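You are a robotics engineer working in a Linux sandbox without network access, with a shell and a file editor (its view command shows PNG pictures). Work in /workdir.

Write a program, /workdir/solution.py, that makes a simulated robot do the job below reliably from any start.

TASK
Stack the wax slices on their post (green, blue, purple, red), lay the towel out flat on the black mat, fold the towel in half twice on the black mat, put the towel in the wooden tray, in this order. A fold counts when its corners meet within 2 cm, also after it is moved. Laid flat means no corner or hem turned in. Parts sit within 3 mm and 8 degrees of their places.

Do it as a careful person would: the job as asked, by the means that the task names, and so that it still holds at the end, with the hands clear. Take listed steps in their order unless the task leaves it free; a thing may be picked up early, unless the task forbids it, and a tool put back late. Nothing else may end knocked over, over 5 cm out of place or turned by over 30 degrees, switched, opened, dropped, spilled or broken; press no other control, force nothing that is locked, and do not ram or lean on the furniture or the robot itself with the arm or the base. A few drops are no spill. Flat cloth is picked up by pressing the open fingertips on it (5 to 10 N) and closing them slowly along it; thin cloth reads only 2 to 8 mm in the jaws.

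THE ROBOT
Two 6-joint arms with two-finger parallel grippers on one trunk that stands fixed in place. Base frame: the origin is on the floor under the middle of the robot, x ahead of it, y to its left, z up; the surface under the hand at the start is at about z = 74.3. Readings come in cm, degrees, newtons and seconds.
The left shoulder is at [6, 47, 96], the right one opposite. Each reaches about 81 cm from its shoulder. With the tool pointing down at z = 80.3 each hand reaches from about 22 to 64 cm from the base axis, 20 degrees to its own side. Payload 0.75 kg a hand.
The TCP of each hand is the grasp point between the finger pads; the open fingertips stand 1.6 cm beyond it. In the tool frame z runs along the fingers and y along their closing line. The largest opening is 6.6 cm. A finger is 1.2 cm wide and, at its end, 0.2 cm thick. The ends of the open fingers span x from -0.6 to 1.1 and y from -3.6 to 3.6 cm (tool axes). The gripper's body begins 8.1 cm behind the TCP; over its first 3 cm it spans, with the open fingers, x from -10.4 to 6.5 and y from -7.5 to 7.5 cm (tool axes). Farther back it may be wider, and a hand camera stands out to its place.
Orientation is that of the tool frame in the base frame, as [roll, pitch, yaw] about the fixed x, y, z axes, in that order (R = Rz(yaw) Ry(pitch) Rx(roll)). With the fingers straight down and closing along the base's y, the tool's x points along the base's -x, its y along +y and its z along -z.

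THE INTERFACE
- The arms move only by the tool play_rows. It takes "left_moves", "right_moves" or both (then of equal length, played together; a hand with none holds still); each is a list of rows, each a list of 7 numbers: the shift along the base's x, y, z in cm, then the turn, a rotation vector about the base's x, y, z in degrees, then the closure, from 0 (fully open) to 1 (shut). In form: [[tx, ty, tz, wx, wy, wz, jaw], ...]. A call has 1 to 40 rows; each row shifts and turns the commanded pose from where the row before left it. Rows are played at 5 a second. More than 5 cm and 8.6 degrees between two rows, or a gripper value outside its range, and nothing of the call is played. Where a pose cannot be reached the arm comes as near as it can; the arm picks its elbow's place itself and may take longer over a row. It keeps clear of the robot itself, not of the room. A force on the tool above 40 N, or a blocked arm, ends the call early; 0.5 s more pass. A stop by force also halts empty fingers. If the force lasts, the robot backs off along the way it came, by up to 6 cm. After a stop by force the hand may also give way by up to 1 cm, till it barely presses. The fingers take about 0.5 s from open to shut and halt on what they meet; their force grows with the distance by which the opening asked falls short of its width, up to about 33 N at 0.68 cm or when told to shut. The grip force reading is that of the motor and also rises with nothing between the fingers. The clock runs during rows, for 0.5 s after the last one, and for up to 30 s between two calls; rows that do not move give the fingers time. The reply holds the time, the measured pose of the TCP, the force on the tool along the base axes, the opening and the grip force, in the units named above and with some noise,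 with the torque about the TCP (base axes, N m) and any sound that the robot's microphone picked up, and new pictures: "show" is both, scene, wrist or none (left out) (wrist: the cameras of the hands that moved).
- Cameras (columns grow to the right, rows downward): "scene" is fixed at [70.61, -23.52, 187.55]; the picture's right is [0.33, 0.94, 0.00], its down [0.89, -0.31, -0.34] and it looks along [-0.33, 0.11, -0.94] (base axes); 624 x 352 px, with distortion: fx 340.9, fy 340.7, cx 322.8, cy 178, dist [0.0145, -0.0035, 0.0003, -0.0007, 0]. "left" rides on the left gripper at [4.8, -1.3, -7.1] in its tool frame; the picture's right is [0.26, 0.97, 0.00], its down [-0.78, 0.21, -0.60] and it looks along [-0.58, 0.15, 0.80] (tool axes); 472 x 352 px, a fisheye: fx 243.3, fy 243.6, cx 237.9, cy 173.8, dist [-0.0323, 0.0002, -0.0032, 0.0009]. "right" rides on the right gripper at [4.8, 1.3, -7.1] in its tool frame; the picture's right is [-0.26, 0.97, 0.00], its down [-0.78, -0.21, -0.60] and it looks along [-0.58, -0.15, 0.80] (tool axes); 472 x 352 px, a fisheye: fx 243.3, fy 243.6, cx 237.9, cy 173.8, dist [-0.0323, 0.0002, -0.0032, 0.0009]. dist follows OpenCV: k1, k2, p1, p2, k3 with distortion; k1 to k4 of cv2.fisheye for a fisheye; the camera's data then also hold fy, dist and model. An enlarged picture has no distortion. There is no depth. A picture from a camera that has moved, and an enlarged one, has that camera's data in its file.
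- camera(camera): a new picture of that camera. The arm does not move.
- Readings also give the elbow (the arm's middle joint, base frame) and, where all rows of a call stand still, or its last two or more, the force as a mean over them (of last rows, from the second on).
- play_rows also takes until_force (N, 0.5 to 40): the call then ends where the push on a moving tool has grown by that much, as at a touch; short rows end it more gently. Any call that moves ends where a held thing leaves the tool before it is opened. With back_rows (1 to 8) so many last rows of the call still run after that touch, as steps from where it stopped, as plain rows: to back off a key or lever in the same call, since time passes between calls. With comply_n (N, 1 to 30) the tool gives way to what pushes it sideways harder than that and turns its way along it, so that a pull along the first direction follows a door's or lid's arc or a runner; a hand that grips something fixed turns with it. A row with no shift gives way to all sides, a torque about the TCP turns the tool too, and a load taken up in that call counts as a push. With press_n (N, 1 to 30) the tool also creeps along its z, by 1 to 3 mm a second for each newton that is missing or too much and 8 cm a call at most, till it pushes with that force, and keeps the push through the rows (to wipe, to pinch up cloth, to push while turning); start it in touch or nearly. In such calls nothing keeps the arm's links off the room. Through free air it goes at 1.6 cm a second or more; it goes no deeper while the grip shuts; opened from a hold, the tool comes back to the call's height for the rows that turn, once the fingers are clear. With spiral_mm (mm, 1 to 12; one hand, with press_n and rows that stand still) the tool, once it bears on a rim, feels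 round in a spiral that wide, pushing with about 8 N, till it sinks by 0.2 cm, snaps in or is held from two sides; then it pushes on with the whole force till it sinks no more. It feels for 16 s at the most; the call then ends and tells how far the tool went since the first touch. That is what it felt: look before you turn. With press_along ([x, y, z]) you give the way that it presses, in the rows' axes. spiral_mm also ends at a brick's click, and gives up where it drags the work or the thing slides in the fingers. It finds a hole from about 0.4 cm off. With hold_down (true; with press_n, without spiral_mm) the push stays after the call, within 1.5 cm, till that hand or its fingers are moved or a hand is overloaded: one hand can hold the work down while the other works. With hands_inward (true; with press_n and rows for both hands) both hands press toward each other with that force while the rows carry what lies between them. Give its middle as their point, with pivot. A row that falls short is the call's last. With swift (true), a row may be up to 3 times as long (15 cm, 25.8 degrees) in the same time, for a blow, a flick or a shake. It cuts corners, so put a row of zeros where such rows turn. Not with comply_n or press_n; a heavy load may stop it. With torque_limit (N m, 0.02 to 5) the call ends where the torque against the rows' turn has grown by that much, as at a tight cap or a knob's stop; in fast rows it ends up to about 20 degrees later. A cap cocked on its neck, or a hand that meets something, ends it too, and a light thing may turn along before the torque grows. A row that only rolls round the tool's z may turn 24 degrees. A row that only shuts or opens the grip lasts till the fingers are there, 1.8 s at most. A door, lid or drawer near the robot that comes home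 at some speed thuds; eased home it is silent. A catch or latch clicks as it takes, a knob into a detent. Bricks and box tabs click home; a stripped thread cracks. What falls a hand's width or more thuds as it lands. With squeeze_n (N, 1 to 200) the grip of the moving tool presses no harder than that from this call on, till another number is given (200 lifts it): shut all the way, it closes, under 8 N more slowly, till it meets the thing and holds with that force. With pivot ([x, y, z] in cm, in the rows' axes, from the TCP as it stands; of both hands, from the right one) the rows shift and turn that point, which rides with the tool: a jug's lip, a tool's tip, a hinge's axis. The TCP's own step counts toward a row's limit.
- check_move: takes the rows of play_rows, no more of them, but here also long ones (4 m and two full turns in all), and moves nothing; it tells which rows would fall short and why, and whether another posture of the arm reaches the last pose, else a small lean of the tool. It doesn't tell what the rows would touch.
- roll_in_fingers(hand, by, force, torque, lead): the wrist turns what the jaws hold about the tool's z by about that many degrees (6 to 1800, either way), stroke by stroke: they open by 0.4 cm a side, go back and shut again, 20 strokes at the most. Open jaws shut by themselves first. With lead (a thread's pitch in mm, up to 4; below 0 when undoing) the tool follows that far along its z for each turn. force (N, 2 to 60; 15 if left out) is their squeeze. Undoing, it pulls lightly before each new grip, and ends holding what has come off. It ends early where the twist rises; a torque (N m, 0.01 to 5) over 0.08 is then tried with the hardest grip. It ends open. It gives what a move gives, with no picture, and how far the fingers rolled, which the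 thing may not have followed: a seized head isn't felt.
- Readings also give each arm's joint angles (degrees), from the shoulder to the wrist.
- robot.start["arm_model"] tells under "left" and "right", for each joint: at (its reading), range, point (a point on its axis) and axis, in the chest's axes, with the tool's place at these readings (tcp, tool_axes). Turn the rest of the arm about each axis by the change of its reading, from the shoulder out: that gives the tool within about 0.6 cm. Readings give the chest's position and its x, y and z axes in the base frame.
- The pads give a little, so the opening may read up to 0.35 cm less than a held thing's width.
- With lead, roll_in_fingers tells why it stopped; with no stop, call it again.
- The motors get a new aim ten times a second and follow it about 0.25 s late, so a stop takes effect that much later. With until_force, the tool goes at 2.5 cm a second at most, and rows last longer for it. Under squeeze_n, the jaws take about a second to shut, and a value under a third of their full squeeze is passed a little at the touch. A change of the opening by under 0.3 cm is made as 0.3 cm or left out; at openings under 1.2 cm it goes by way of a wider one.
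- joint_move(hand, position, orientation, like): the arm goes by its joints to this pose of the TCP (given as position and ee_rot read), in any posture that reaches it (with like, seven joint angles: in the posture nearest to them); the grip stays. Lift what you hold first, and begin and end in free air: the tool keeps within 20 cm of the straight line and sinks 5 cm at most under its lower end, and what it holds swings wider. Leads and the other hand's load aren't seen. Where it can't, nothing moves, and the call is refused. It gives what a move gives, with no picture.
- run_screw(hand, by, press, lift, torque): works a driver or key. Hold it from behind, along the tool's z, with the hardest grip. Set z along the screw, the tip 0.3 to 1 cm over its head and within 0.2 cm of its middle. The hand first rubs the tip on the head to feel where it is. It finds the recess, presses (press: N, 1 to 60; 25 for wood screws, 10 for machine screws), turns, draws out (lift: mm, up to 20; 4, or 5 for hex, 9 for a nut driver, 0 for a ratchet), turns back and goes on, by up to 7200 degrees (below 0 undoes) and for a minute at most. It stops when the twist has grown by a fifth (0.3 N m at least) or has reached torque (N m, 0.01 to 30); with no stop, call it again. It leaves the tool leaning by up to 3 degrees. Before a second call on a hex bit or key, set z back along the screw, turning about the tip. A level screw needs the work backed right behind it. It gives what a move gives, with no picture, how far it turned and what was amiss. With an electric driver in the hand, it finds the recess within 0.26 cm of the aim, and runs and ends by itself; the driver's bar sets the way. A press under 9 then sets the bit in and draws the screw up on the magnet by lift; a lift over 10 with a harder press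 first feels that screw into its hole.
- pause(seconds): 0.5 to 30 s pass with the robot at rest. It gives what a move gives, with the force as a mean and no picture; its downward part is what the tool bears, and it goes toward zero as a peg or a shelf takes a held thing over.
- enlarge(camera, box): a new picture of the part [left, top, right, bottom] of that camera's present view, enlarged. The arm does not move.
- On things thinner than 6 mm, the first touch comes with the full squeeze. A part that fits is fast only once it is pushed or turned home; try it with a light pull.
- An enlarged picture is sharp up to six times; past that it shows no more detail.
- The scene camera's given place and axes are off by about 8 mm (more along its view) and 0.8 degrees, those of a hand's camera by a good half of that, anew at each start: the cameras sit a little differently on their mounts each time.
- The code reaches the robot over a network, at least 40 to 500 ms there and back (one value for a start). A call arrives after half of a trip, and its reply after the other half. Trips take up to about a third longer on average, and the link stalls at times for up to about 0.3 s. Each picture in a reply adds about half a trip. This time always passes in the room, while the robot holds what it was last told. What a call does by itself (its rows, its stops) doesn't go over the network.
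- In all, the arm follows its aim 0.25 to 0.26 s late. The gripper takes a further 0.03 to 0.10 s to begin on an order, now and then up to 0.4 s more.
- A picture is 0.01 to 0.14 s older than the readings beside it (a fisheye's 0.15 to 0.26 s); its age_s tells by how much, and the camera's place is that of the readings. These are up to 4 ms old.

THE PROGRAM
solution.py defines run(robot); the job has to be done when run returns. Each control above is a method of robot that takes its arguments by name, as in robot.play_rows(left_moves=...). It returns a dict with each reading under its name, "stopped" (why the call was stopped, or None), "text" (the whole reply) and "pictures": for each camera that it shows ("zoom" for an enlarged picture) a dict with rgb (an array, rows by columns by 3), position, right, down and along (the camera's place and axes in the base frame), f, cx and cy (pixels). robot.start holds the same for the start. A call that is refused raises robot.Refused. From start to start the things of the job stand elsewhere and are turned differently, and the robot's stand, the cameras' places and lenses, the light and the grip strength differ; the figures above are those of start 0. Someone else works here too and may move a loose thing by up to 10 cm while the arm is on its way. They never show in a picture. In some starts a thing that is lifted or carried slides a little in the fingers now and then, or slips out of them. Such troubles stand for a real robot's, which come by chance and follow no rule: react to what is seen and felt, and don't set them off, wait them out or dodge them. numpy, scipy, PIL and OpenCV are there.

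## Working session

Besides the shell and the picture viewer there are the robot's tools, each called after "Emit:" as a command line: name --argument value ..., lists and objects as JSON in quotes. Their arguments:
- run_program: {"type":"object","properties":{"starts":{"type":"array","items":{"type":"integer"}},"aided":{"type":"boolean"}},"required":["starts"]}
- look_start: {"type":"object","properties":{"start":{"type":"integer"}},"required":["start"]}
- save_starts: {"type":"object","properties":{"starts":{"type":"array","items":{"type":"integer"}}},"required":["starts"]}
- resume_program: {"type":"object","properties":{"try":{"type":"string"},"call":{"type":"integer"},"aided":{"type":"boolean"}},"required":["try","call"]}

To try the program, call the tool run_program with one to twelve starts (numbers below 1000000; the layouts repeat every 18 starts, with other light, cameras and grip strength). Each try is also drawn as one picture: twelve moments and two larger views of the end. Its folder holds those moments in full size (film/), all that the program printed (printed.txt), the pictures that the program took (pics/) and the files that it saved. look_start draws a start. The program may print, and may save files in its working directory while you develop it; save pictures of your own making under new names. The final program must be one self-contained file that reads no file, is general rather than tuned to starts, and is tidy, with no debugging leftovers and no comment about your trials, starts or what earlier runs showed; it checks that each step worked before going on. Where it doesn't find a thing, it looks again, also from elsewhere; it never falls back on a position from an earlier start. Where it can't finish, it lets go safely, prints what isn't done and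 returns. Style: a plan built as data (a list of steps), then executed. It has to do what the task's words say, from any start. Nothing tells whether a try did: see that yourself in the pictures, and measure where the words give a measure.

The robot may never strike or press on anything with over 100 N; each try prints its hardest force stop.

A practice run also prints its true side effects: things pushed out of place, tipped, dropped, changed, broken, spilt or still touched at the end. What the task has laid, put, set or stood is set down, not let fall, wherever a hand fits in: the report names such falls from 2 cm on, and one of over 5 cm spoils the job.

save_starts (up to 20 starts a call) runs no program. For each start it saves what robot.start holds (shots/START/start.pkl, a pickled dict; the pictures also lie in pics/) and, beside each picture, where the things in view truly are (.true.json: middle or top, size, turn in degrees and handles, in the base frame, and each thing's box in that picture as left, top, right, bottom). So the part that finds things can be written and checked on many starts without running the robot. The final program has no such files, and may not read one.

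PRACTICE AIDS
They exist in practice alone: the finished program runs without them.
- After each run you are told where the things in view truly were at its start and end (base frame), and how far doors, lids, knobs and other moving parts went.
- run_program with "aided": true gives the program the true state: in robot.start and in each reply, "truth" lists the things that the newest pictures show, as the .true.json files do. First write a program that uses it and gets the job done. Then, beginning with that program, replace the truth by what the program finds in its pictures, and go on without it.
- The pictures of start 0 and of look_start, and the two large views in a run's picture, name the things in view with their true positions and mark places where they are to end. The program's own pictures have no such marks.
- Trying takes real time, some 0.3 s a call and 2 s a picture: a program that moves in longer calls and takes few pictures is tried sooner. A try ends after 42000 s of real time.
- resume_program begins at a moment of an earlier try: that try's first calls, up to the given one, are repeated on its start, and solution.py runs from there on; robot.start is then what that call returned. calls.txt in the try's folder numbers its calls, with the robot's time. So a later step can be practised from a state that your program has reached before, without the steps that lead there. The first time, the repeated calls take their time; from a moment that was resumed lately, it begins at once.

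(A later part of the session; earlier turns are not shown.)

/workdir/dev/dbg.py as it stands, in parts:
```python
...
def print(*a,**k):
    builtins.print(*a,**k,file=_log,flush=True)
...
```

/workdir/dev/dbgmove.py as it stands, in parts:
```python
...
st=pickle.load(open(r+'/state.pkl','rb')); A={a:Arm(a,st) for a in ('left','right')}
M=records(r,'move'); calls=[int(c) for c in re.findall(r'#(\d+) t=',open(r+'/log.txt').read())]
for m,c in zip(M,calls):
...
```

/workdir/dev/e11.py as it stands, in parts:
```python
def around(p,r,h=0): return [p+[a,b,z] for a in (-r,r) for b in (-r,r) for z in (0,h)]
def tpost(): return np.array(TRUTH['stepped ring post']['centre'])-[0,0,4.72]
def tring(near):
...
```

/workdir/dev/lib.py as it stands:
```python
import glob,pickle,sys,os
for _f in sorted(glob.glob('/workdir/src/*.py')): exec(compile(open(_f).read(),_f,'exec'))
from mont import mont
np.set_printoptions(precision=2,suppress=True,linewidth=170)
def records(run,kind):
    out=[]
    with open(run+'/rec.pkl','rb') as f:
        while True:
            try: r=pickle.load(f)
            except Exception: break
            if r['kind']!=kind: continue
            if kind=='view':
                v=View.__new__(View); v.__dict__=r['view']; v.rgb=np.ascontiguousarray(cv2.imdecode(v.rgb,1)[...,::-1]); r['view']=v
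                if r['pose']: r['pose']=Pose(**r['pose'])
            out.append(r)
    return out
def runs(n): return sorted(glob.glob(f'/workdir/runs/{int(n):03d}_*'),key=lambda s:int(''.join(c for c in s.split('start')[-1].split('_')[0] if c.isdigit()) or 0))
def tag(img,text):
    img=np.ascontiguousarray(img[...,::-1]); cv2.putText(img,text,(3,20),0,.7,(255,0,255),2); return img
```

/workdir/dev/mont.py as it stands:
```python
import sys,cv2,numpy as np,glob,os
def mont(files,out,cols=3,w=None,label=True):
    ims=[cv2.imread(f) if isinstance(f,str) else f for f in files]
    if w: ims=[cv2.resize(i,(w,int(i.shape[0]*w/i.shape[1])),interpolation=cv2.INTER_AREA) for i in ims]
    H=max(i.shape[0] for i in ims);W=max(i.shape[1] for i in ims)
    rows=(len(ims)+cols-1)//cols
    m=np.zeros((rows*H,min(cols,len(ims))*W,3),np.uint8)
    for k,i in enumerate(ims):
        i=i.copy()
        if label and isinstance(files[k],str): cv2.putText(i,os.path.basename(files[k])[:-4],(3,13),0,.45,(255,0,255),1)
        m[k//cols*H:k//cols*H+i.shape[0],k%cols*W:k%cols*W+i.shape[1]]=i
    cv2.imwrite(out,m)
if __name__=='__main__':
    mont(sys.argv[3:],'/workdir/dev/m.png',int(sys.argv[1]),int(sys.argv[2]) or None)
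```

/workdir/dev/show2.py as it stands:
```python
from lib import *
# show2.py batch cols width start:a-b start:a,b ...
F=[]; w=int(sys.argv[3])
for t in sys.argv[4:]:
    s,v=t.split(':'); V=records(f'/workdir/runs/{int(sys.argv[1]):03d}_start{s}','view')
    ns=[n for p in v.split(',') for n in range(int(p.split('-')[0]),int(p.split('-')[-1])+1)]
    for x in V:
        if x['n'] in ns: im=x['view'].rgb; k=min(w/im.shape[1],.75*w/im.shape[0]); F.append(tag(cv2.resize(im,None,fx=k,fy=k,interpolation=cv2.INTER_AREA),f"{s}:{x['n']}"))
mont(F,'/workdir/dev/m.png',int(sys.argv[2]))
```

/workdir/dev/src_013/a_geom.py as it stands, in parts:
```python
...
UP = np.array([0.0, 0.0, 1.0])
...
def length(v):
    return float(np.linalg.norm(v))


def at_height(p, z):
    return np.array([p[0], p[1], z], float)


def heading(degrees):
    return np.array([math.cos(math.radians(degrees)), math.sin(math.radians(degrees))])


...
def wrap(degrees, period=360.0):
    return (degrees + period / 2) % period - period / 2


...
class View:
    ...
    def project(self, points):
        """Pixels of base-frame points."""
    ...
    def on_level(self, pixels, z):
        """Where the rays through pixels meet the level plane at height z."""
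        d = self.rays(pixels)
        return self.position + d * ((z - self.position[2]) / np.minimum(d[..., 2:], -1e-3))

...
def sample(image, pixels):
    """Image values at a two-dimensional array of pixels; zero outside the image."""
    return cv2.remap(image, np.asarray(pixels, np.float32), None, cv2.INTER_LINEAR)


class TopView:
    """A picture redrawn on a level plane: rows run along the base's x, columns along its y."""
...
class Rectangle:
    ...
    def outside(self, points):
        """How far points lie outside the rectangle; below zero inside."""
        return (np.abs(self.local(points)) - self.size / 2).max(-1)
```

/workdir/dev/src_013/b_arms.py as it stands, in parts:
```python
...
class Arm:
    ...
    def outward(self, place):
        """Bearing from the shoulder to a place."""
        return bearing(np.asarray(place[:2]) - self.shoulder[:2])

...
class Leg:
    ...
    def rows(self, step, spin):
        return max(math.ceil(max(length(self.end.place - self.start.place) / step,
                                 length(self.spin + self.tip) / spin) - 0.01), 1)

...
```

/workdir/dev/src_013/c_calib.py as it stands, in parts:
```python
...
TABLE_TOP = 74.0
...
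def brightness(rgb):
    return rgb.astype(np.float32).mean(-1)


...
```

```bash
cd /workdir && cat > src/e_slices.py <<'EOF'


# ---------------------------------------------------------------- seeing the slices and their post

SLICE_RADIUS, SLICE_HEIGHT = 1.45, 1.2
FOOT_RADIUS, FOOT_RIM, POST_HEIGHT = 3.8, 1.3, 9.5

# hue and its spread in degrees, radius of the bore, and height over the table of the step that it rests on
Slice = namedtuple("Slice", "colour hue spread bore seat")
SLICES = (Slice("green", 137, 30, 1.10, 1.5), Slice("blue", 222, 24, 0.98, 3.3),
          Slice("purple", 277, 26, 0.86, 5.1), Slice("red", 0, 14, 0.74, 6.9))


def colour_of(view, wax):
    """The saturation, where a picture has a slice's hue, and its brightness."""
    rgb = cv2.GaussianBlur(np.float32(view.rgb), (0, 0), 0.8)
    grey = rgb[(np.ptp(rgb, axis=-1) < 0.2 * rgb.max(-1)) & (rgb.max(-1) < 250)].sum(0) + 1
    hue, saturation, value = cv2.split(cv2.cvtColor(rgb * (grey.mean() / grey), cv2.COLOR_RGB2HSV))
    return np.maximum(saturation - 6 / (value + 1), 0) * (np.abs(wrap(hue - wax.hue)) < wax.spread), value


def find_slice(view, wax, area):
    """The middle of the underside of a slice that lies on the table within a rectangle, or None."""
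    best, place = 1.6, None
    borders, _ = cv2.findContours(np.uint8(colour_of(view, wax)[0] > 0.16), cv2.RETR_EXTERNAL, cv2.CHAIN_APPROX_NONE)
    for border in (border for border in borders if len(border) > 12):
        rim = np.float32(view.on_level(border[:, 0], TABLE_TOP + 0.7 * SLICE_HEIGHT)[:, :2])
        centre, radius = cv2.minEnclosingCircle(rim)
        roundness = cv2.contourArea(cv2.convexHull(rim)) / max(radius, SLICE_RADIUS) ** 2
        if radius < 1.7 * SLICE_RADIUS and roundness > best and area.outside(centre) < 0:
            best, place = roundness, at_height(centre, TABLE_TOP)
    return place


def find_post(view, area):
    """Where a dark disc of the size of the post's foot stands on the bright table within a rectangle, or None."""
    cell = 0.2
    top = TopView(view, area.corners.min(0) - 5, area.corners.max(0) + 5, TABLE_TOP + FOOT_RIM, cell)
    shade = np.log(np.float32(top.rgb.max(-1)) + 10)
    x, y = np.meshgrid(*[np.arange(-25, 26) * cell] * 2)
    away, sector = np.hypot(x, y) - FOOT_RADIUS, np.degrees(np.arctan2(y, x)) % 360 // 30
    contrasts = []
    for i in range(12):
        outer, inner = ((sector == i) & (np.abs(away - offset) < 0.3) for offset in (0.5, -0.4))
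        contrasts.append(np.clip(cv2.filter2D(shade, -1, np.float32(outer / outer.sum() - inner / inner.sum())), 0, 0.3))
    score = np.mean(contrasts, 0) * top.seen * (area.outside(top.xy) < 0)
    return at_height(top.xy.reshape(-1, 2)[score.argmax()], TABLE_TOP) if score.max() > 0.15 else None


def fit_circles(view, image, rough, edges, reach, step):
    """The middle of level circles at which an image changes by `step` or more, given roughly, or None.

    Each edge is a radius with the sign of the change outward.
    """
    spokes = np.array([at_height(heading(angle), 0) for _ in edges for angle in range(0, 360, 4)])
    radii, signs = np.repeat(edges, len(spokes) // len(edges), 0).T

    def rise(middles, offsets, width):
        outer, inner = (sample(image, view.project(middles + spokes * (radii + offsets + side)[..., None]))
                        for side in (width, -width))
        return signs * (outer - inner) * (np.minimum(outer, inner) > 0)

    grid = rough + np.array([[[x, y, 0]] for x, y in itertools.product(np.linspace(-reach, reach, 21), repeat=2)])
    middle = grid[np.clip(rise(grid, 0, 0.12 * reach), 0, 4 * step).sum(1).argmax(), 0]
    for band in (0.25 * reach, 0.15 * reach, 0.08):
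        offsets = np.arange(-band, band, 0.005)[:, None]
        rises = rise(middle, offsets, 0.04)
        good = rises.max(0) > step
        pixels = view.project(middle + spokes * (radii[:, None] + offsets[rises.argmax(0)]))[good]

        def misfit(x):
            return np.r_[np.linalg.norm(view.on_level(pixels, x[2]) - x, axis=1) - radii[good], 0.03 * (x - rough)]

        middle = least_squares(misfit, middle, loss="cauchy", f_scale=band / 5).x
    return middle if np.sum(np.abs(misfit(middle)) < 0.04) > 0.3 * len(spokes) else None


def fit_slice(view, wax, rough):
    """The middle of a slice's underside, given roughly, from the edges of its upper face, or None."""
    saturation, value = colour_of(view, wax)
    face = fit_circles(view, 1 + np.sqrt(saturation * value), rough + SLICE_HEIGHT * UP,
                       [(SLICE_RADIUS - 0.01, -1), (wax.bore, 1)], 1.1, 0.8)
    return None if face is None else face - SLICE_HEIGHT * UP


def fit_post(view, rough):
    """The middle of the post's underside, given roughly, from the rim of its foot, or None."""
    shade = np.log(cv2.GaussianBlur(brightness(view.rgb), (0, 0), 0.8) + 10)
    rim = fit_circles(view, shade, rough + FOOT_RIM * UP, [(FOOT_RADIUS, 1)], 2.0, 0.12)
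    return None if rim is None else rim - FOOT_RIM * UP
EOF
cd dev && cat > t_ring.py <<'EOF'
from lib import *
import re,collections
E=collections.defaultdict(list)
for r in runs(14):
    if r.endswith('10'): continue
    V={x['n']:x for x in records(r,'view')}
    for l in open(r+'/log.txt').read().split('\n'):
        if m:=re.search(r' view (\d+)',l): n=int(m[1])
        if l.startswith('STEP'): k=[w.colour for w in SLICES].index(l.split()[1])
        if l.startswith('PRE'):
            x=V[n]; t=np.array(l.split('[')[1].split(']')[0].split(),float)-[0,0,.6]; s=fit_slice(x['view'],SLICES[k],t)
            if s is None: print('NONE pre',r,n)
            else: E['pre',k].append(s-t)
        if l.startswith('SEE'):
            x=V[n]; t=np.array(l.split('ring-post [')[1].split(']')[0].split(),float)-[0,0,.62]; lab=l.split()[1][:4]
            f=fit_post(x['view'],np.array(x['truth']['stepped ring post']['centre'])-[0,0,4.7]); s=fit_slice(x['view'],SLICES[k],x['pose'].place-.1*UP)
            if s is None or f is None: print('NONE',r[-7:],x['n'],lab,k,s,f); continue
            E[dict(high='tip',spir='down',wigg='down').get(lab,lab),k].append((s-f-t)@x['pose'].axes)
for k,v in sorted(E.items()): v=np.array(v); print(k,len(v),np.median(v,0),v.std(0),np.abs(v-np.median(v,0)).max(0)[:3])
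EOF
time python3 t_ring.py
```

```text
NONE pre /workdir/runs/014_start7 56
NONE pre /workdir/runs/014_start7 57
NONE start13 35 down 1 None [32.72 34.85 73.9 ]
NONE pre /workdir/runs/014_start13 41
NONE pre /workdir/runs/014_start13 42
NONE start13 65 down 3 None [32.61 34.87 73.9 ]
('down', 0) 47 [-0.03 -0.01 -0.12] [0.08 0.04 0.16] [0.17 0.1  0.44]
('down', 1) 37 [ 0.02 -0.02 -0.18] [0.1  0.05 0.21] [0.36 0.16 0.8 ]
('down', 2) 28 [ 0.04 -0.01 -0.22] [0.08 0.05 0.21] [0.17 0.18 0.52]
('down', 3) 17 [ 0.07 -0.02 -0.22] [0.06 0.03 0.06] [0.14 0.09 0.11]
('open', 0) 9 [-0.04 -0.02 -0.18] [0.11 0.04 0.18] [0.18 0.06 0.38]
('open', 1) 9 [-0.1  -0.02 -0.43] [0.14 0.05 0.32] [0.24 0.09 0.94]
('open', 2) 9 [ 0.02 -0.01 -0.16] [0.08 0.06 0.23] [0.12 0.11 0.52]
('open', 3) 9 [ 0.13 -0.03 -0.21] [0.04 0.03 0.03] [0.09 0.06 0.06]
('pre', 0) 18 [ 0.2   0.07 -0.  ] [0.38 0.27 0.07] [0.66 0.51 0.16]
('pre', 1) 18 [0.19 0.09 0.01] [0.38 0.31 0.06] [0.68 0.6  0.13]
('pre', 2) 18 [0.19 0.06 0.02] [0.34 0.36 0.05] [0.7  0.8  0.12]
('pre', 3) 18 [ 0.15 -0.04  0.06] [0.34 0.35 0.05] [0.75 0.6  0.1 ]
('tip', 0) 29 [-0.01 -0.03 -0.09] [0.07 0.05 0.07] [0.19 0.11 0.16]
('tip', 1) 31 [ 0.05 -0.04 -0.2 ] [0.06 0.05 0.05] [0.17 0.12 0.09]
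('tip', 2) 29 [ 0.06 -0.03 -0.19] [0.06 0.04 0.06] [0.13 0.1  0.14]
('tip', 3) 28 [ 0.07 -0.02 -0.25] [0.07 0.04 0.06] [0.14 0.08 0.12]
real	0m30.879s
user	0m30.674s
sys	0m0.309s
```

```bash
cd /workdir/dev && cat > t_seat.py <<'EOF'
from lib import *
import re
for r in runs(14):
    V={x['n']:x for x in records(r,'view')}; out=[]
    for l in open(r+'/log.txt').read().split('\n'):
        if m:=re.search(r' view (\d+)',l): n=int(m[1])
        if l.startswith('END'):
            w=[w for w in SLICES if w.colour==l.split()[1]][0]; x=V[n]; v=x['view']
            f=fit_post(v,np.array(x['truth']['stepped ring post']['centre'])-[0,0,4.7])
            if f is None: out.append('nopost'); continue
            o=[]
            for h in (w.seat,w.seat+1.8):
                s=fit_slice(v,w,f+h*UP)
                if s is not None:
                    d=s+1.2*UP-v.position; z=v.position[2]+d[2]*length((f-v.position)[:2])/length(d[:2])-1.2-f[2]
                    o.append(f'{s[2]-f[2]-w.seat:.2f}/{z-w.seat:.2f}')
                else: o.append('-')
            out.append(o)
    print(r[-7:],*out)
EOF
python3 t_seat.py; cd ..; for s in 0 1 11 13 6 16 9; do echo == $s; awk '/STEP first_fold/,/OFFSETS first_fold/' runs/013_start$s/log.txt | grep -E "HOLD|TARGET|CORRECT|press_n|scene|n=[3-7] .* 7[56]\.[0-9 ]*\] .*op 0" | sed 's/t=[0-9.]* rt=[0-9]* //; s/ F \[.*op/ op/' | cut -c1-135; done
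```

```text
_start0 ['-0.43/0.30', '-'] ['-0.33/0.20', '-0.32/0.20'] ['-0.43/0.12', '-0.43/0.11'] ['-0.37/-0.04', '-0.33/-0.04']
_start1 ['-0.32/0.42', '-0.32/0.42'] ['-0.34/0.22', '-0.35/0.22'] ['-0.37/0.11', '-0.98/0.71'] ['-0.39/-0.03', '-']
_start2 ['-0.38/0.38', '-0.37/0.38'] ['-0.31/0.23', '-0.33/0.23'] ['-0.48/0.12', '-0.47/0.12'] ['-0.44/0.02', '-']
_start3 ['-0.28/0.32', '-'] ['-0.16/0.32', '-0.15/0.32'] ['-0.34/0.15', '-0.33/0.15'] ['-0.32/-0.02', '-0.29/-0.02']
_start6 ['-0.58/0.29', '-0.57/0.29'] ['-0.43/0.17', '-0.42/0.17'] nopost ['-0.46/-0.10', '-']
_start7 ['-0.35/0.38', '-'] ['-0.33/0.25', '-0.31/0.25'] ['-0.38/0.09', '-0.38/0.09'] ['-0.40/0.03', '-0.38/0.03']
_start8 ['-0.53/0.41', '-0.54/0.41'] ['-0.47/0.27', '-0.47/0.27'] nopost ['-0.57/-0.04', '-']
start10 ['-', '-'] ['-', '-'] ['-', '-'] ['-', '-']
start13 ['-0.26/0.40', '-0.25/0.40'] ['-0.24/0.24', '-0.23/0.24'] ['-0.37/0.09', '-1.00/0.67'] ['-0.37/-0.01', '-']
start17 ['-0.36/0.33', '-'] nopost ['-0.30/0.14', '-0.30/0.14'] ['-0.45/-0.07', '-']
== 0
CORRECT left [57.61  9.92] [57.6   9.33]
CORRECT right [ 58.14 -25.19] [ 58.17 -24.9 ]
  #64 l n=11 at [56.69  7.2  74.99] f=-41 l=22 err [ 0.86 -0.1   0.82 -0.51 -1.08 -0.14] op 0.42 gf 9.2 {'press_n': 8, 'press_along': [
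  #64 r n=11 at [ 56.54 -23.59  74.62] f=54 l=5 err [ 0.55 -0.29  0.45  0.33 -0.39  0.24] op 0.29 gf 33.4 {'press_n': 8, 'press_along':
  #65 l n=3 at [55.91  7.43 76.62] f=-41 l=20 err [ 0.08  0.13 -2.07  0.81  0.56 -0.12] op 0.29 gf 4.7  
  #65 r n=3 at [ 55.51 -23.36  76.82] f=54 l=6 err [-0.46 -0.03 -1.82 -0.29  1.6   0.67] op 0.26 gf 33.3  
HOLD 0 left [-1.76 -2.29] [-0.91 -2.13] 0.29
HOLD 0 right [-2.59  1.67] [-1.63  1.31] 0.26
TARGET [29.24  9.87] [29.78  9.29]
TARGET [ 30.3  -26.67] [ 30.69 -26.13]
  #69 r n=6 at [ 32.71 -23.11  76.37] f=-211 l=21 err [ 0.05  0.16  0.48  0.55 -0.32  0.16] op 0.26 gf 33.0  
  #72 view 23 scene [[29.9, 9.1, 74.9], [31.1, 8.3, 75.3], [30.4, -25.6, 75.5], [30.3, -26.9, 75.4]] 0.53 76.2
== 1
CORRECT left [62.45 15.14] [63.09 14.37]
CORRECT right [ 63.93 -20.5 ] [ 63.76 -20.75]
  #65 l n=11 at [61.92 12.08 75.14] f=-33 l=24 err [ 0.58 -0.23  0.93 -0.86 -0.81  0.25] op 0.29 gf 27.1 {'press_n': 8, 'press_along': 
  #65 r n=11 at [ 63.13 -18.94  74.92] f=39 l=24 err [ 1.1  -0.26  0.75  0.88 -1.7  -0.84] op 0.33 gf 26.9 {'press_n': 8, 'press_along'
  #66 l n=3 at [61.13 12.37 76.36] f=-34 l=21 err [-0.23  0.11 -2.32  0.72  1.39 -0.25] op 0.26 gf 26.2  
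  #66 r n=3 at [ 62.02 -18.83  76.54] f=39 l=22 err [-0.01 -0.16 -2.15 -0.32  0.7  -0.2 ] op 0.26 gf 26.8  
HOLD 0 left [-1.87 -2.62] [-1.17 -2.29] 0.26
HOLD 0 right [-1.84  2.4 ] [-0.63  1.82] 0.26
TARGET [34.06 15.27] [35.17 14.59]
TARGET [ 36.55 -21.21] [ 37.32 -20.66]
  #70 r n=6 at [ 39.11 -17.36  76.84] f=-221 l=24 err [ 0.16  0.17  0.94  1.21 -0.49  0.16] op 0.24 gf 27.0  
  #73 view 23 scene [[34.9, 15.5, 74.6], [35.7, 15.2, 75.3], [37.2, -19.2, 75.2], [37.1, -20.5, 74.6]] 0.52 76.1
== 11
CORRECT left [68.6  15.46] [67.85 15.22]
CORRECT right [ 66.97 -19.97] [ 67.7  -19.65]
  #107 l n=11 at [67.4  13.26 75.13] f=-38 l=45 err [ 1.26  0.14  0.95 -1.41 -2.05  0.86] op 0.41 gf 13.2 {'press_n': 8, 'press_along':
  #107 r n=11 at [ 66.81 -17.87  75.05] f=33 l=32 err [ 0.84 -0.28  0.86  0.53 -1.14 -0.5 ] op 0.38 gf 4.5 {'press_n': 8, 'press_along'
  #108 l n=3 at [66.01 13.33 76.03] f=-39 l=42 err [-0.14  0.22 -2.65  0.24  0.46  0.11] op 0.29 gf 9.6  
  #108 r n=3 at [ 65.63 -17.73  76.41] f=33 l=29 err [-0.35 -0.16 -2.26 -0.66  1.41  0.17] op 0.36 gf 4.3  
HOLD 0 left [-1.7  -2.55] [-0.45 -1.97] 0.29
HOLD 0 right [-1.97  2.34] [-0.89  1.78] 0.36
TARGET [41.56 16.44] [41.47 15.74]
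TARGET [ 39.66 -20.02] [ 40.23 -19.46]
  #112 l n=5 at [42.92 12.86 76.51] f=-144 l=30 err [ 0.06 -0.5   0.61 -0.61 -0.11 -0.35] op 0.27 gf 8.4  
  #112 r n=5 at [ 42.22 -16.48  76.39] f=-214 l=21 err [ 0.15 -0.09  0.49  0.36  0.32  0.36] op 0.34 gf 3.5  
  #115 view 33 scene [[42.4, 14.8, 75.3], [41.5, 15.8, 74.9], [40.0, -20.1, 74.6], [40.1, -18.7, 75.2]] 0.56 76.4
== 13
CORRECT left [57.29 15.38] [57.41 15.57]
CORRECT right [ 58.23 -19.96] [ 58.28 -19.66]
  #124 l n=11 at [56.82 14.14 75.1 ] f=-43 l=15 err [ 1.28  0.53  0.92 -1.18 -1.44  0.46] op 0.3 gf 12.0 {'press_n': 8, 'press_along': 
  #124 r n=11 at [ 57.22 -17.71  74.93] f=44 l=11 err [ 0.82  0.07  0.74  0.79 -1.3  -0.21] op 0.3 gf 26.2 {'press_n': 8, 'press_along'
  #125 l n=3 at [55.26 13.67 76.76] f=-44 l=13 err [-0.3   0.07 -1.92  0.05  0.93 -0.53] op 0.3 gf 11.9  
  #125 r n=3 at [ 56.04 -17.87  76.68] f=45 l=9 err [-0.37 -0.12 -1.98 -0.73  0.97  0.63] op 0.25 gf 26.4  
HOLD 0 left [-2.02 -2.06] [-0.59 -1.42] 0.3
HOLD 0 right [-2.12  2.01] [-1.06  1.95] 0.25
TARGET [29.51 16.22] [30.26 15.99]
TARGET [ 30.56 -20.11] [ 31.54 -19.71]
  #129 l n=6 at [32.39 13.95 76.74] f=-139 l=23 err [ 0.4  -0.1   0.84 -1.17 -0.54 -0.3 ] op 0.25 gf 10.2  
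  #129 r n=6 at [ 33.6  -16.59  76.89] f=-237 l=22 err [ 0.18  0.33  0.99  1.02 -0.79  0.31] op 0.25 gf 26.1  
  #132 view 37 scene [[30.0, 16.1, 74.6], [31.0, 15.4, 75.2], [31.1, -19.4, 75.2], [31.0, -20.1, 74.6]] 0.52 76.2
== 6
CORRECT left [57.49  9.63] [57.72  9.27]
CORRECT right [ 57.25 -24.27] [ 57.66 -24.24]
  #64 l n=11 at [56.56  7.34 75.01] f=-45 l=22 err [ 0.75 -0.04  0.84 -0.68 -0.97  0.61] op 0.34 gf 23.5 {'press_n': 8, 'press_along': 
  #64 r n=11 at [ 56.03 -22.9   74.95] f=52 l=5 err [ 0.49 -0.33  0.77  0.52 -0.41  0.09] op 0.75 gf 7.3 {'press_n': 8, 'press_along': 
  #65 l n=3 at [55.66  7.73 76.52] f=-45 l=19 err [-0.16  0.38 -2.16  0.95  1.08 -0.07] op 0.27 gf 23.1  
  #65 r n=3 at [ 54.88 -22.95  76.81] f=52 l=6 err [-0.67 -0.4  -1.87 -0.5   2.03  0.26] op 0.54 gf 2.7  
HOLD 0 left [-1.97 -1.92] [-1.15 -1.93] 0.27
HOLD 0 right [-2.73  1.74] [-1.63  1.34] 0.54
TARGET [29.2  11.09] [29.99 10.6 ]
TARGET [ 29.48 -25.62] [ 29.98 -25.14]
  #69 r n=6 at [ 32.29 -21.38  76.64] f=-223 l=15 err [ 0.14  0.37  0.74  0.72 -0.19  0.34] op 0.27 gf 22.6  
  #72 view 23 scene [[30.2, 11.0, 74.6], [33.2, 11.1, 75.3], [30.5, -23.1, 75.4], [30.0, -25.0, 74.6]] 0.55 76.4
== 16
CORRECT left [57.1   3.46] [57.17  3.77]
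CORRECT right [ 57.24 -30.39] [ 57.21 -30.26]
  #256 l n=11 at [56.24  1.93 75.22] f=-46 l=34 err [ 1.01  0.04  1.03 -0.89 -1.01  0.24] op 0.27 gf 12.2 {'press_n': 8, 'press_along':
  #256 r n=11 at [ 55.6  -28.95  75.04] f=52 l=5 err [ 0.52 -0.36  0.87  0.26 -0.6   0.29] op 0.31 gf 32.8 {'press_n': 8, 'press_along'
  #257 l n=3 at [55.19  2.03 76.59] f=-46 l=31 err [-0.06  0.15 -2.08  0.76  0.99 -0.19] op 0.26 gf 11.4  
HOLD 0 left [-2.05 -2.19] [-0.93 -1.84] 0.26
HOLD 0 right [-2.42  1.64] [-1.61  1.31] 0.27
TARGET [29.5   4.74] [30.08  4.36]
TARGET [ 29.08 -31.61] [ 29.58 -31.22]
  #261 r n=6 at [ 31.73 -28.28  76.16] f=-219 l=16 err [ 0.34  0.02  0.25  0.29  0.03 -0.26] op 0.27 gf 32.7  
  #264 view 63 scene [[33.3, 5.6, 75.3], [29.9, 4.7, 74.6], [29.8, -31.2, 74.6], [30.2, -29.4, 75.9]] 0.56 76.3
== 9
CORRECT left [56.46  6.81] [56.65  6.38]
CORRECT right [ 56.99 -27.85] [ 56.71 -28.15]
  #86 l n=11 at [55.77  4.42 75.1 ] f=-43 l=23 err [ 0.97 -0.    0.94 -0.53 -0.94  0.68] op 0.31 gf 12.1 {'press_n': 8, 'press_along': 
  #86 r n=11 at [ 55.33 -26.39  74.84] f=44 l=5 err [ 0.48 -0.19  0.66  0.28 -0.68  0.1 ] op 0.26 gf 32.0 {'press_n': 8, 'press_along':
  #87 l n=3 at [54.79  4.46 76.7 ] f=-43 l=22 err [-0.02  0.05 -1.98  0.76  0.61  0.15] op 0.31 gf 11.9  
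HOLD 0 left [-1.78 -2.17] [-0.88 -1.96] 0.31
HOLD 0 right [-2.03  2.1 ] [-1.38  1.77] 0.26
TARGET [28.91  8.88] None
TARGET [ 29.69 -27.58] [ 29.77 -27.15]
  #91 l n=6 at [31.1   6.33 76.78] f=-144 l=23 err [ 0.22 -0.42  0.89 -0.41 -0.79 -0.51] op 0.31 gf 12.0  
  #91 r n=6 at [ 31.91 -23.71  76.57] f=-225 l=27 err [ 0.31 -0.05  0.67  0.73 -0.78 -0.22] op 0.23 gf 32.4  
  #94 view 27 scene [[30.0, 8.4, 75.0], [28.7, 8.8, 75.1], [27.6, -25.5, 76.1], [29.4, -27.5, 74.6]] 0.52 77.0
```

```bash
cd /workdir/dev && python3 show2.py 13 5 320 0:21-25 6:21-25 16:61-65 9:25-29
```

```text
(no output)
```

View /workdir/dev/m.png

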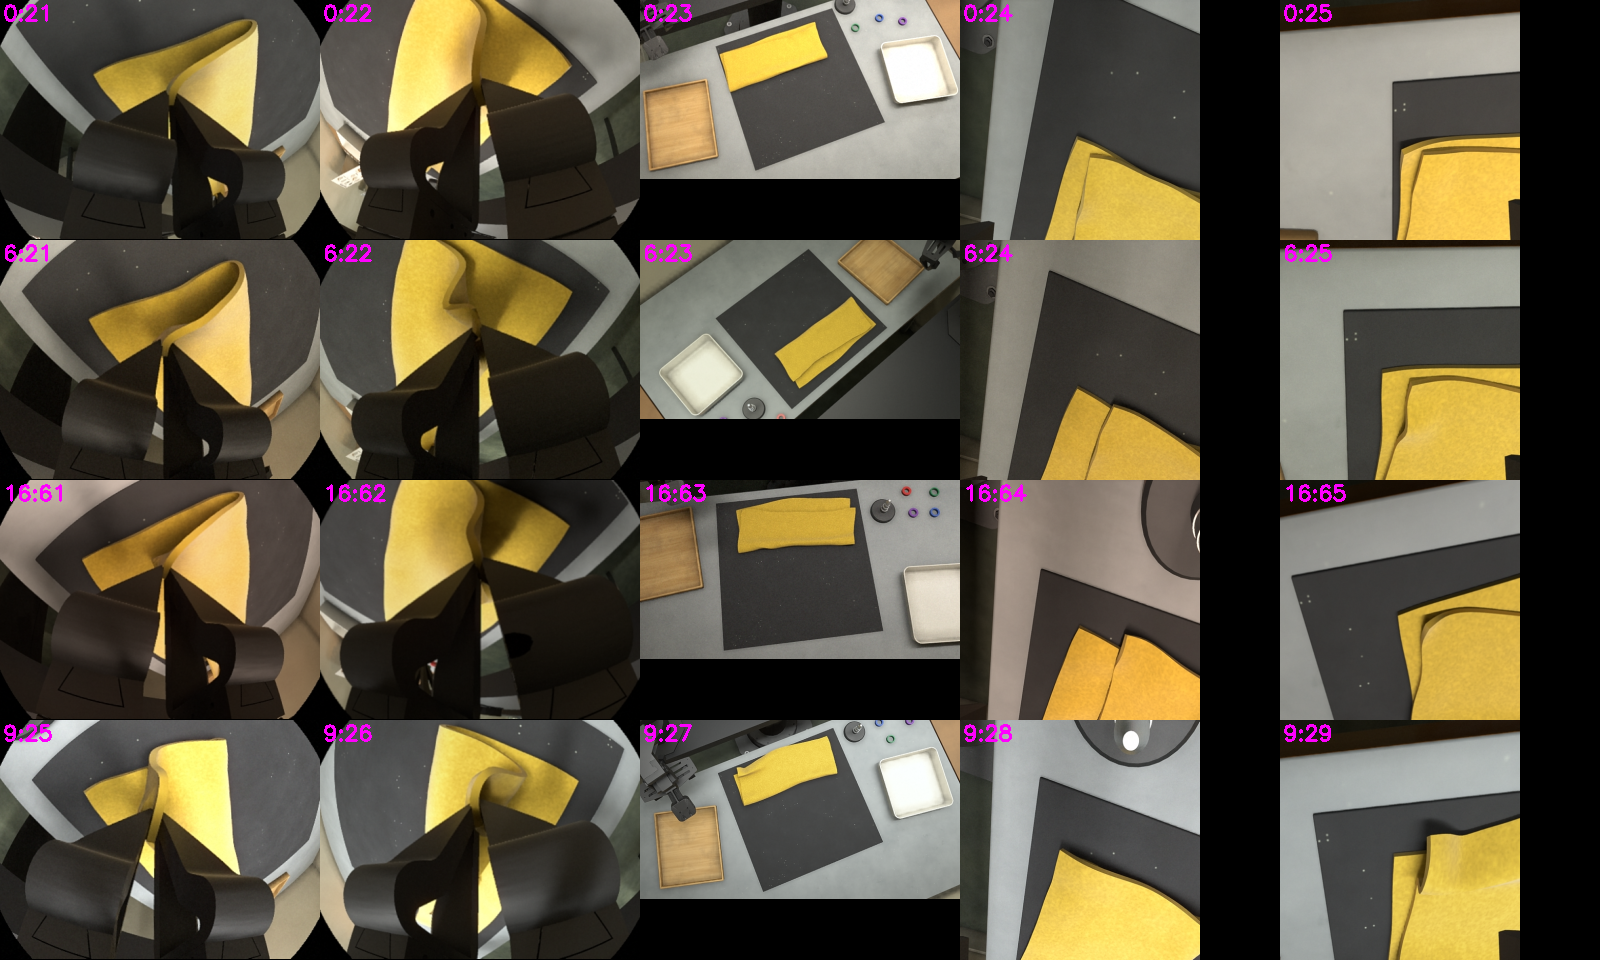

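```bash
cd /workdir/dev && cat > t_f1.py <<'EOF'
from lib import *
import re
for r in runs(sys.argv[1]):
    log=open(r+'/log.txt').read(); L=log.split('\n'); M=records(r,'move'); i=-1; on=False; rows=[]
    for l in L:
        if re.match(r'  #\d+ t=',l):
            i+=1
            if on: rows.append((l,M[i]))
        if l.startswith('TARGET') and not on: on=True; rows=[]
        if l.startswith('OFFSETS'):
            on=False
            if 'first_fold' not in l: continue
            print(r[-7:],l[19:62])
            for l,m in rows[:2]:
                ax=m['cmds'][-1]['axes']; print('    ',re.sub(r't=.*rt=\d+','',l).split(' err')[0],'z-axis',ax[:,2],'y',ax[:,1],l[l.index(' op'):][:16])
EOF
python3 t_f1.py 13
```

```text
_start0 B-A [ 1.2 -0.8  0.4] C-D [0.1 1.3 0.1] D-A 
       #69  l n=6 at [31.45  6.89 77.02] f=-141 l=22 z-axis [ 0.22 -0.29 -0.93] y [ 0.69 -0.62  0.36]  op 0.29 gf 4.1 
       #69  r n=6 at [ 32.71 -23.11  76.37] f=-211 l=21 z-axis [ 0.1   0.35 -0.93] y [-0.58 -0.74 -0.34]  op 0.26 gf 33.0
_start1 B-A [ 0.8 -0.3  0.7] C-D [0.1 1.3 0.6] D-A 
       #70  l n=6 at [36.84 11.87 77.38] f=-149 l=22 z-axis [ 0.18 -0.27 -0.95] y [ 0.36 -0.88  0.31]  op 0.24 gf 27.5
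       #70  r n=6 at [ 39.11 -17.36  76.84] f=-221 l=24 z-axis [ 0.14  0.36 -0.92] y [-0.59 -0.72 -0.38]  op 0.24 gf 27.0
_start2 B-A [ 1.9 -0.2  0.8] C-D [0.6 1.9 0.8] D-A 
       #119  l n=6 at [36.58  7.67 76.53] f=-143 l=21 z-axis [ 0.21 -0.25 -0.94] y [ 0.53 -0.78  0.33]  op 0.23 gf 27.6
       #119  r n=6 at [ 38.34 -22.42  76.93] f=-223 l=23 z-axis [ 0.15  0.34 -0.93] y [-0.58 -0.73 -0.36]  op 0.26 gf 24.5
_start4 B-A [ 0.  -0.8  0.6] C-D [0.2 0.9 0.1] D-A 
       #80  l n=6 at [37.33 14.17 76.94] f=-139 l=23 z-axis [ 0.2  -0.27 -0.94] y [ 0.66 -0.67  0.33]  op 0.37 gf 3.9 
       #80  r n=6 at [ 39.75 -15.93  76.91] f=-212 l=22 z-axis [ 0.17  0.29 -0.94] y [-0.55 -0.76 -0.34]  op 0.25 gf 33.3
_start6 B-A [3.  0.1 0.7] C-D [0.5 1.9 0.8] D-A [ -
       #69  l n=6 at [31.92  8.62 77.  ] f=-144 l=23 z-axis [ 0.33 -0.22 -0.92] y [ 0.53 -0.76  0.38]  op 0.23 gf 23.1
       #69  r n=6 at [ 32.29 -21.38  76.64] f=-223 l=15 z-axis [ 0.16  0.18 -0.97] y [-0.66 -0.71 -0.24]  op 0.27 gf 22.6
_start8 B-A [ 0.8 -0.6  1.2] C-D [-1.4  0.5  0.3] D
       #79  l n=6 at [31.74 13.44 76.9 ] f=-141 l=24 z-axis [ 0.34 -0.18 -0.92] y [ 0.59 -0.72  0.35]  op 0.35 gf 6.1 
       #79  r n=6 at [ 33.83 -16.76  76.83] f=-237 l=22 z-axis [ 0.33  0.16 -0.93] y [-0.76 -0.54 -0.36]  op 0.23 gf 33.3
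_start9 B-A [-1.3  0.4  0.1] C-D [-1.8  2.   1.5] D
       #91  l n=6 at [31.1   6.33 76.78] f=-144 l=23 z-axis [ 0.32 -0.24 -0.92] y [ 0.5  -0.78  0.38]  op 0.31 gf 12.0
       #91  r n=6 at [ 31.91 -23.71  76.57] f=-225 l=27 z-axis [ 0.44  0.03 -0.9 ] y [-0.7  -0.62 -0.36]  op 0.23 gf 32.4
start11 B-A [ 0.9 -1.   0.4] C-D [0.1 1.4 0.6] D-A 
       #112  l n=5 at [42.92 12.86 76.51] f=-144 l=30 z-axis [ 0.15 -0.46 -0.87] y [ 0.55 -0.69  0.47]  op 0.27 gf 8.4 
       #112  r n=5 at [ 42.22 -16.48  76.39] f=-214 l=21 z-axis [ 0.18  0.28 -0.94] y [-0.48 -0.81 -0.34]  op 0.34 gf 3.5 
start13 B-A [ 1.  -0.7  0.6] C-D [0.1 0.7 0.6] D-A 
       #129  l n=6 at [32.39 13.95 76.74] f=-139 l=23 z-axis [ 0.33 -0.17 -0.93] y [ 0.64 -0.68  0.35]  op 0.25 gf 10.2
       #129  r n=6 at [ 33.6  -16.59  76.89] f=-237 l=22 z-axis [ 0.34  0.13 -0.93] y [-0.74 -0.57 -0.36]  op 0.25 gf 26.1
start16 B-A [3.4 0.9 0.7] C-D [0.4 1.8 1.3] D-A [ -
       #261  l n=6 at [31.89  1.89 77.15] f=-144 l=30 z-axis [ 0.39 -0.26 -0.88] y [ 0.58 -0.67  0.46]  op 0.26 gf 11.6
       #261  r n=6 at [ 31.73 -28.28  76.16] f=-219 l=16 z-axis [ 0.07  0.26 -0.96] y [-0.58 -0.78 -0.25]  op 0.27 gf 32.7
```

```bash
cd /workdir; wc -l src/*.py dev/*.py; cat dev/build.sh; cat src/a_geom.py
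```

```text
   146 src/a_geom.py
   300 src/b_arms.py
   147 src/c_calib.py
    97 src/d_outline.py
    90 src/e_slices.py
   409 src/f_towel.py
    18 dev/camerr.py
    12 dev/col.py
    45 dev/dbg.py
    10 dev/dbgmove.py
    23 dev/e1.py
    26 dev/e10.py
    63 dev/e11.py
    23 dev/e2.py
    29 dev/e3.py
    14 dev/e4.py
    47 dev/e5.py
    22 dev/e6.py
    20 dev/e7.py
    86 dev/e8.py
    58 dev/e9.py
    11 dev/f1.py
    25 dev/fitmodel.py
    25 dev/fric.py
     4 dev/keys.py
     8 dev/lays.py
    19 dev/lib.py
     9 dev/mkkeys.py
    43 dev/mkresume.py
    44 dev/mock.py
    14 dev/mont.py
    13 dev/pin.py
    41 dev/pnp.py
    14 dev/resume.py
    19 dev/show.py
     9 dev/show2.py
    15 dev/sum.py
    15 dev/t_f1.py
     7 dev/t_mat.py
    20 dev/t_out.py
    21 dev/t_post.py
    19 dev/t_ring.py
    19 dev/t_seat.py
    19 dev/tips.py
  2118 total
#!/bin/bash
cd /workdir; cat src/*.py dev/dbg.py dev/keys.py "$@" > solution.py; python3 -m py_compile solution.py; date
import copy
import itertools
import math
import re
from collections import namedtuple

import cv2
import numpy as np
from scipy import ndimage
from scipy.optimize import least_squares
from scipy.spatial.transform import Rotation

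UP = np.array([0.0, 0.0, 1.0])


# ---------------------------------------------------------------- geometry

def unit(v):
    v = np.asarray(v, float)
    return v / max(np.linalg.norm(v), 1e-9)


def length(v):
    return float(np.linalg.norm(v))


def at_height(p, z):
    return np.array([p[0], p[1], z], float)


def heading(degrees):
    return np.array([math.cos(math.radians(degrees)), math.sin(math.radians(degrees))])


def bearing(v):
    return math.degrees(math.atan2(v[1], v[0]))


def wrap(degrees, period=360.0):
    return (degrees + period / 2) % period - period / 2


def turn(vector):
    """Rotation matrix of a rotation vector in degrees."""
    return Rotation.from_rotvec(np.asarray(vector, float), degrees=True).as_matrix()


def turn_vector(matrix):
    return Rotation.from_matrix(matrix).as_rotvec(degrees=True)


class View:
    """A picture with its camera; axes holds right, down and along as columns."""

    def __init__(self, picture):
        self.rgb = np.asarray(picture["rgb"], np.uint8)
        self.position = np.array(picture["position"], float)
        axes = np.column_stack([picture["right"], picture["down"], picture["along"]])
        self.axes = Rotation.from_matrix(axes).as_matrix()
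        self.focal = np.array([picture["f"], picture.get("fy", picture["f"])], float)
        self.centre = np.array([picture["cx"], picture["cy"]], float)
        self.model = picture.get("model")
        self.dist = np.array(picture.get("dist", []), float)

    def project(self, points):
        """Pixels of base-frame points."""
        p = (np.asarray(points, float) - self.position) @ self.axes
        if self.model == "fisheye":
            r = np.maximum(np.hypot(p[..., 0], p[..., 1]), 1e-9)
            t = np.arctan2(r, p[..., 2])
            bent = t * (1 + sum(k * t ** (2 * i + 2) for i, k in enumerate(self.dist)))
            xy = p[..., :2] * (bent / r)[..., None]
        else:
            xy = p[..., :2] / np.maximum(p[..., 2:], 1e-3)
            if self.dist.size:
                k1, k2, p1, p2, k3 = self.dist
                x, y = np.moveaxis(np.clip(xy, -1.6, 1.6), -1, 0)
                s = x * x + y * y
                gain = 1 + s * (k1 + s * (k2 + s * k3))
                xy = np.stack([x * gain + 2 * p1 * x * y + p2 * (s + 2 * x * x),
                               y * gain + p1 * (s + 2 * y * y) + 2 * p2 * x * y], -1)
        return xy * self.focal + self.centre

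    def rays(self, pixels):
        """Unit directions in the base frame through pixels."""
        pixels = np.asarray(pixels, float)
        xy = ((pixels - self.centre) / self.focal).reshape(-1, 2)
        if self.model == "fisheye":
            bent = np.maximum(np.hypot(*xy.T), 1e-9)
            t = bent.copy()
            for _ in range(8):
                t = bent / (1 + sum(k * t ** (2 * i + 2) for i, k in enumerate(self.dist)))
            d = np.column_stack([xy * (np.sin(t) / bent)[:, None], np.cos(t)])
        else:
            if self.dist.size:
                xy = cv2.undistortPoints(xy[:, None], np.eye(3), self.dist)[:, 0]
            d = np.column_stack([xy, np.ones(len(xy))])
            d /= np.linalg.norm(d, axis=1, keepdims=True)
        return (d @ self.axes.T).reshape(pixels.shape[:-1] + (3,))

    def on_level(self, pixels, z):
        """Where the rays through pixels meet the level plane at height z."""
        d = self.rays(pixels)
        return self.position + d * ((z - self.position[2]) / np.minimum(d[..., 2:], -1e-3))

    def moved(self, change):
        """The same picture with its camera shifted (cm) and turned (degrees) by change[:3], change[3:]."""
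        view = copy.copy(self)
        view.position, view.axes = self.position + change[:3], turn(change[3:]) @ self.axes
        return view


def sample(image, pixels):
    """Image values at a two-dimensional array of pixels; zero outside the image."""
    return cv2.remap(image, np.asarray(pixels, np.float32), None, cv2.INTER_LINEAR)


class TopView:
    """A picture redrawn on a level plane: rows run along the base's x, columns along its y."""

    def __init__(self, view, low, high, z, cell):
        self.low, self.z, self.cell = np.array(low[:2], float), z, cell
        x, y = np.meshgrid(np.arange(low[0], high[0], cell), np.arange(low[1], high[1], cell), indexing="ij")
        self.xy = np.stack([x, y], -1)
        self.pixels = view.project(np.stack([x, y, np.full_like(x, z)], -1))
        self.rgb = sample(view.rgb, self.pixels)
        self.seen = sample(np.ones(view.rgb.shape[:2], np.float32), self.pixels) > 0.99


class Rectangle:
    """A level rectangle; size[0] is measured along the bearing `yaw`."""

    def __init__(self, middle, size, yaw):
        self.middle, self.size, self.yaw = np.array(middle[:2], float), np.array(size, float), yaw
        self.axes = np.array([heading(yaw), heading(yaw + 90)])
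        self.corners = self.point(np.array([[-1, -1], [1, -1], [1, 1], [-1, 1]]) * self.size / 2)

    def point(self, local):
        return self.middle + np.asarray(local, float) @ self.axes

    def local(self, points):
        return (np.asarray(points, float)[..., :2] - self.middle) @ self.axes.T

    def outside(self, points):
        """How far points lie outside the rectangle; below zero inside."""
        return (np.abs(self.local(points)) - self.size / 2).max(-1)
```

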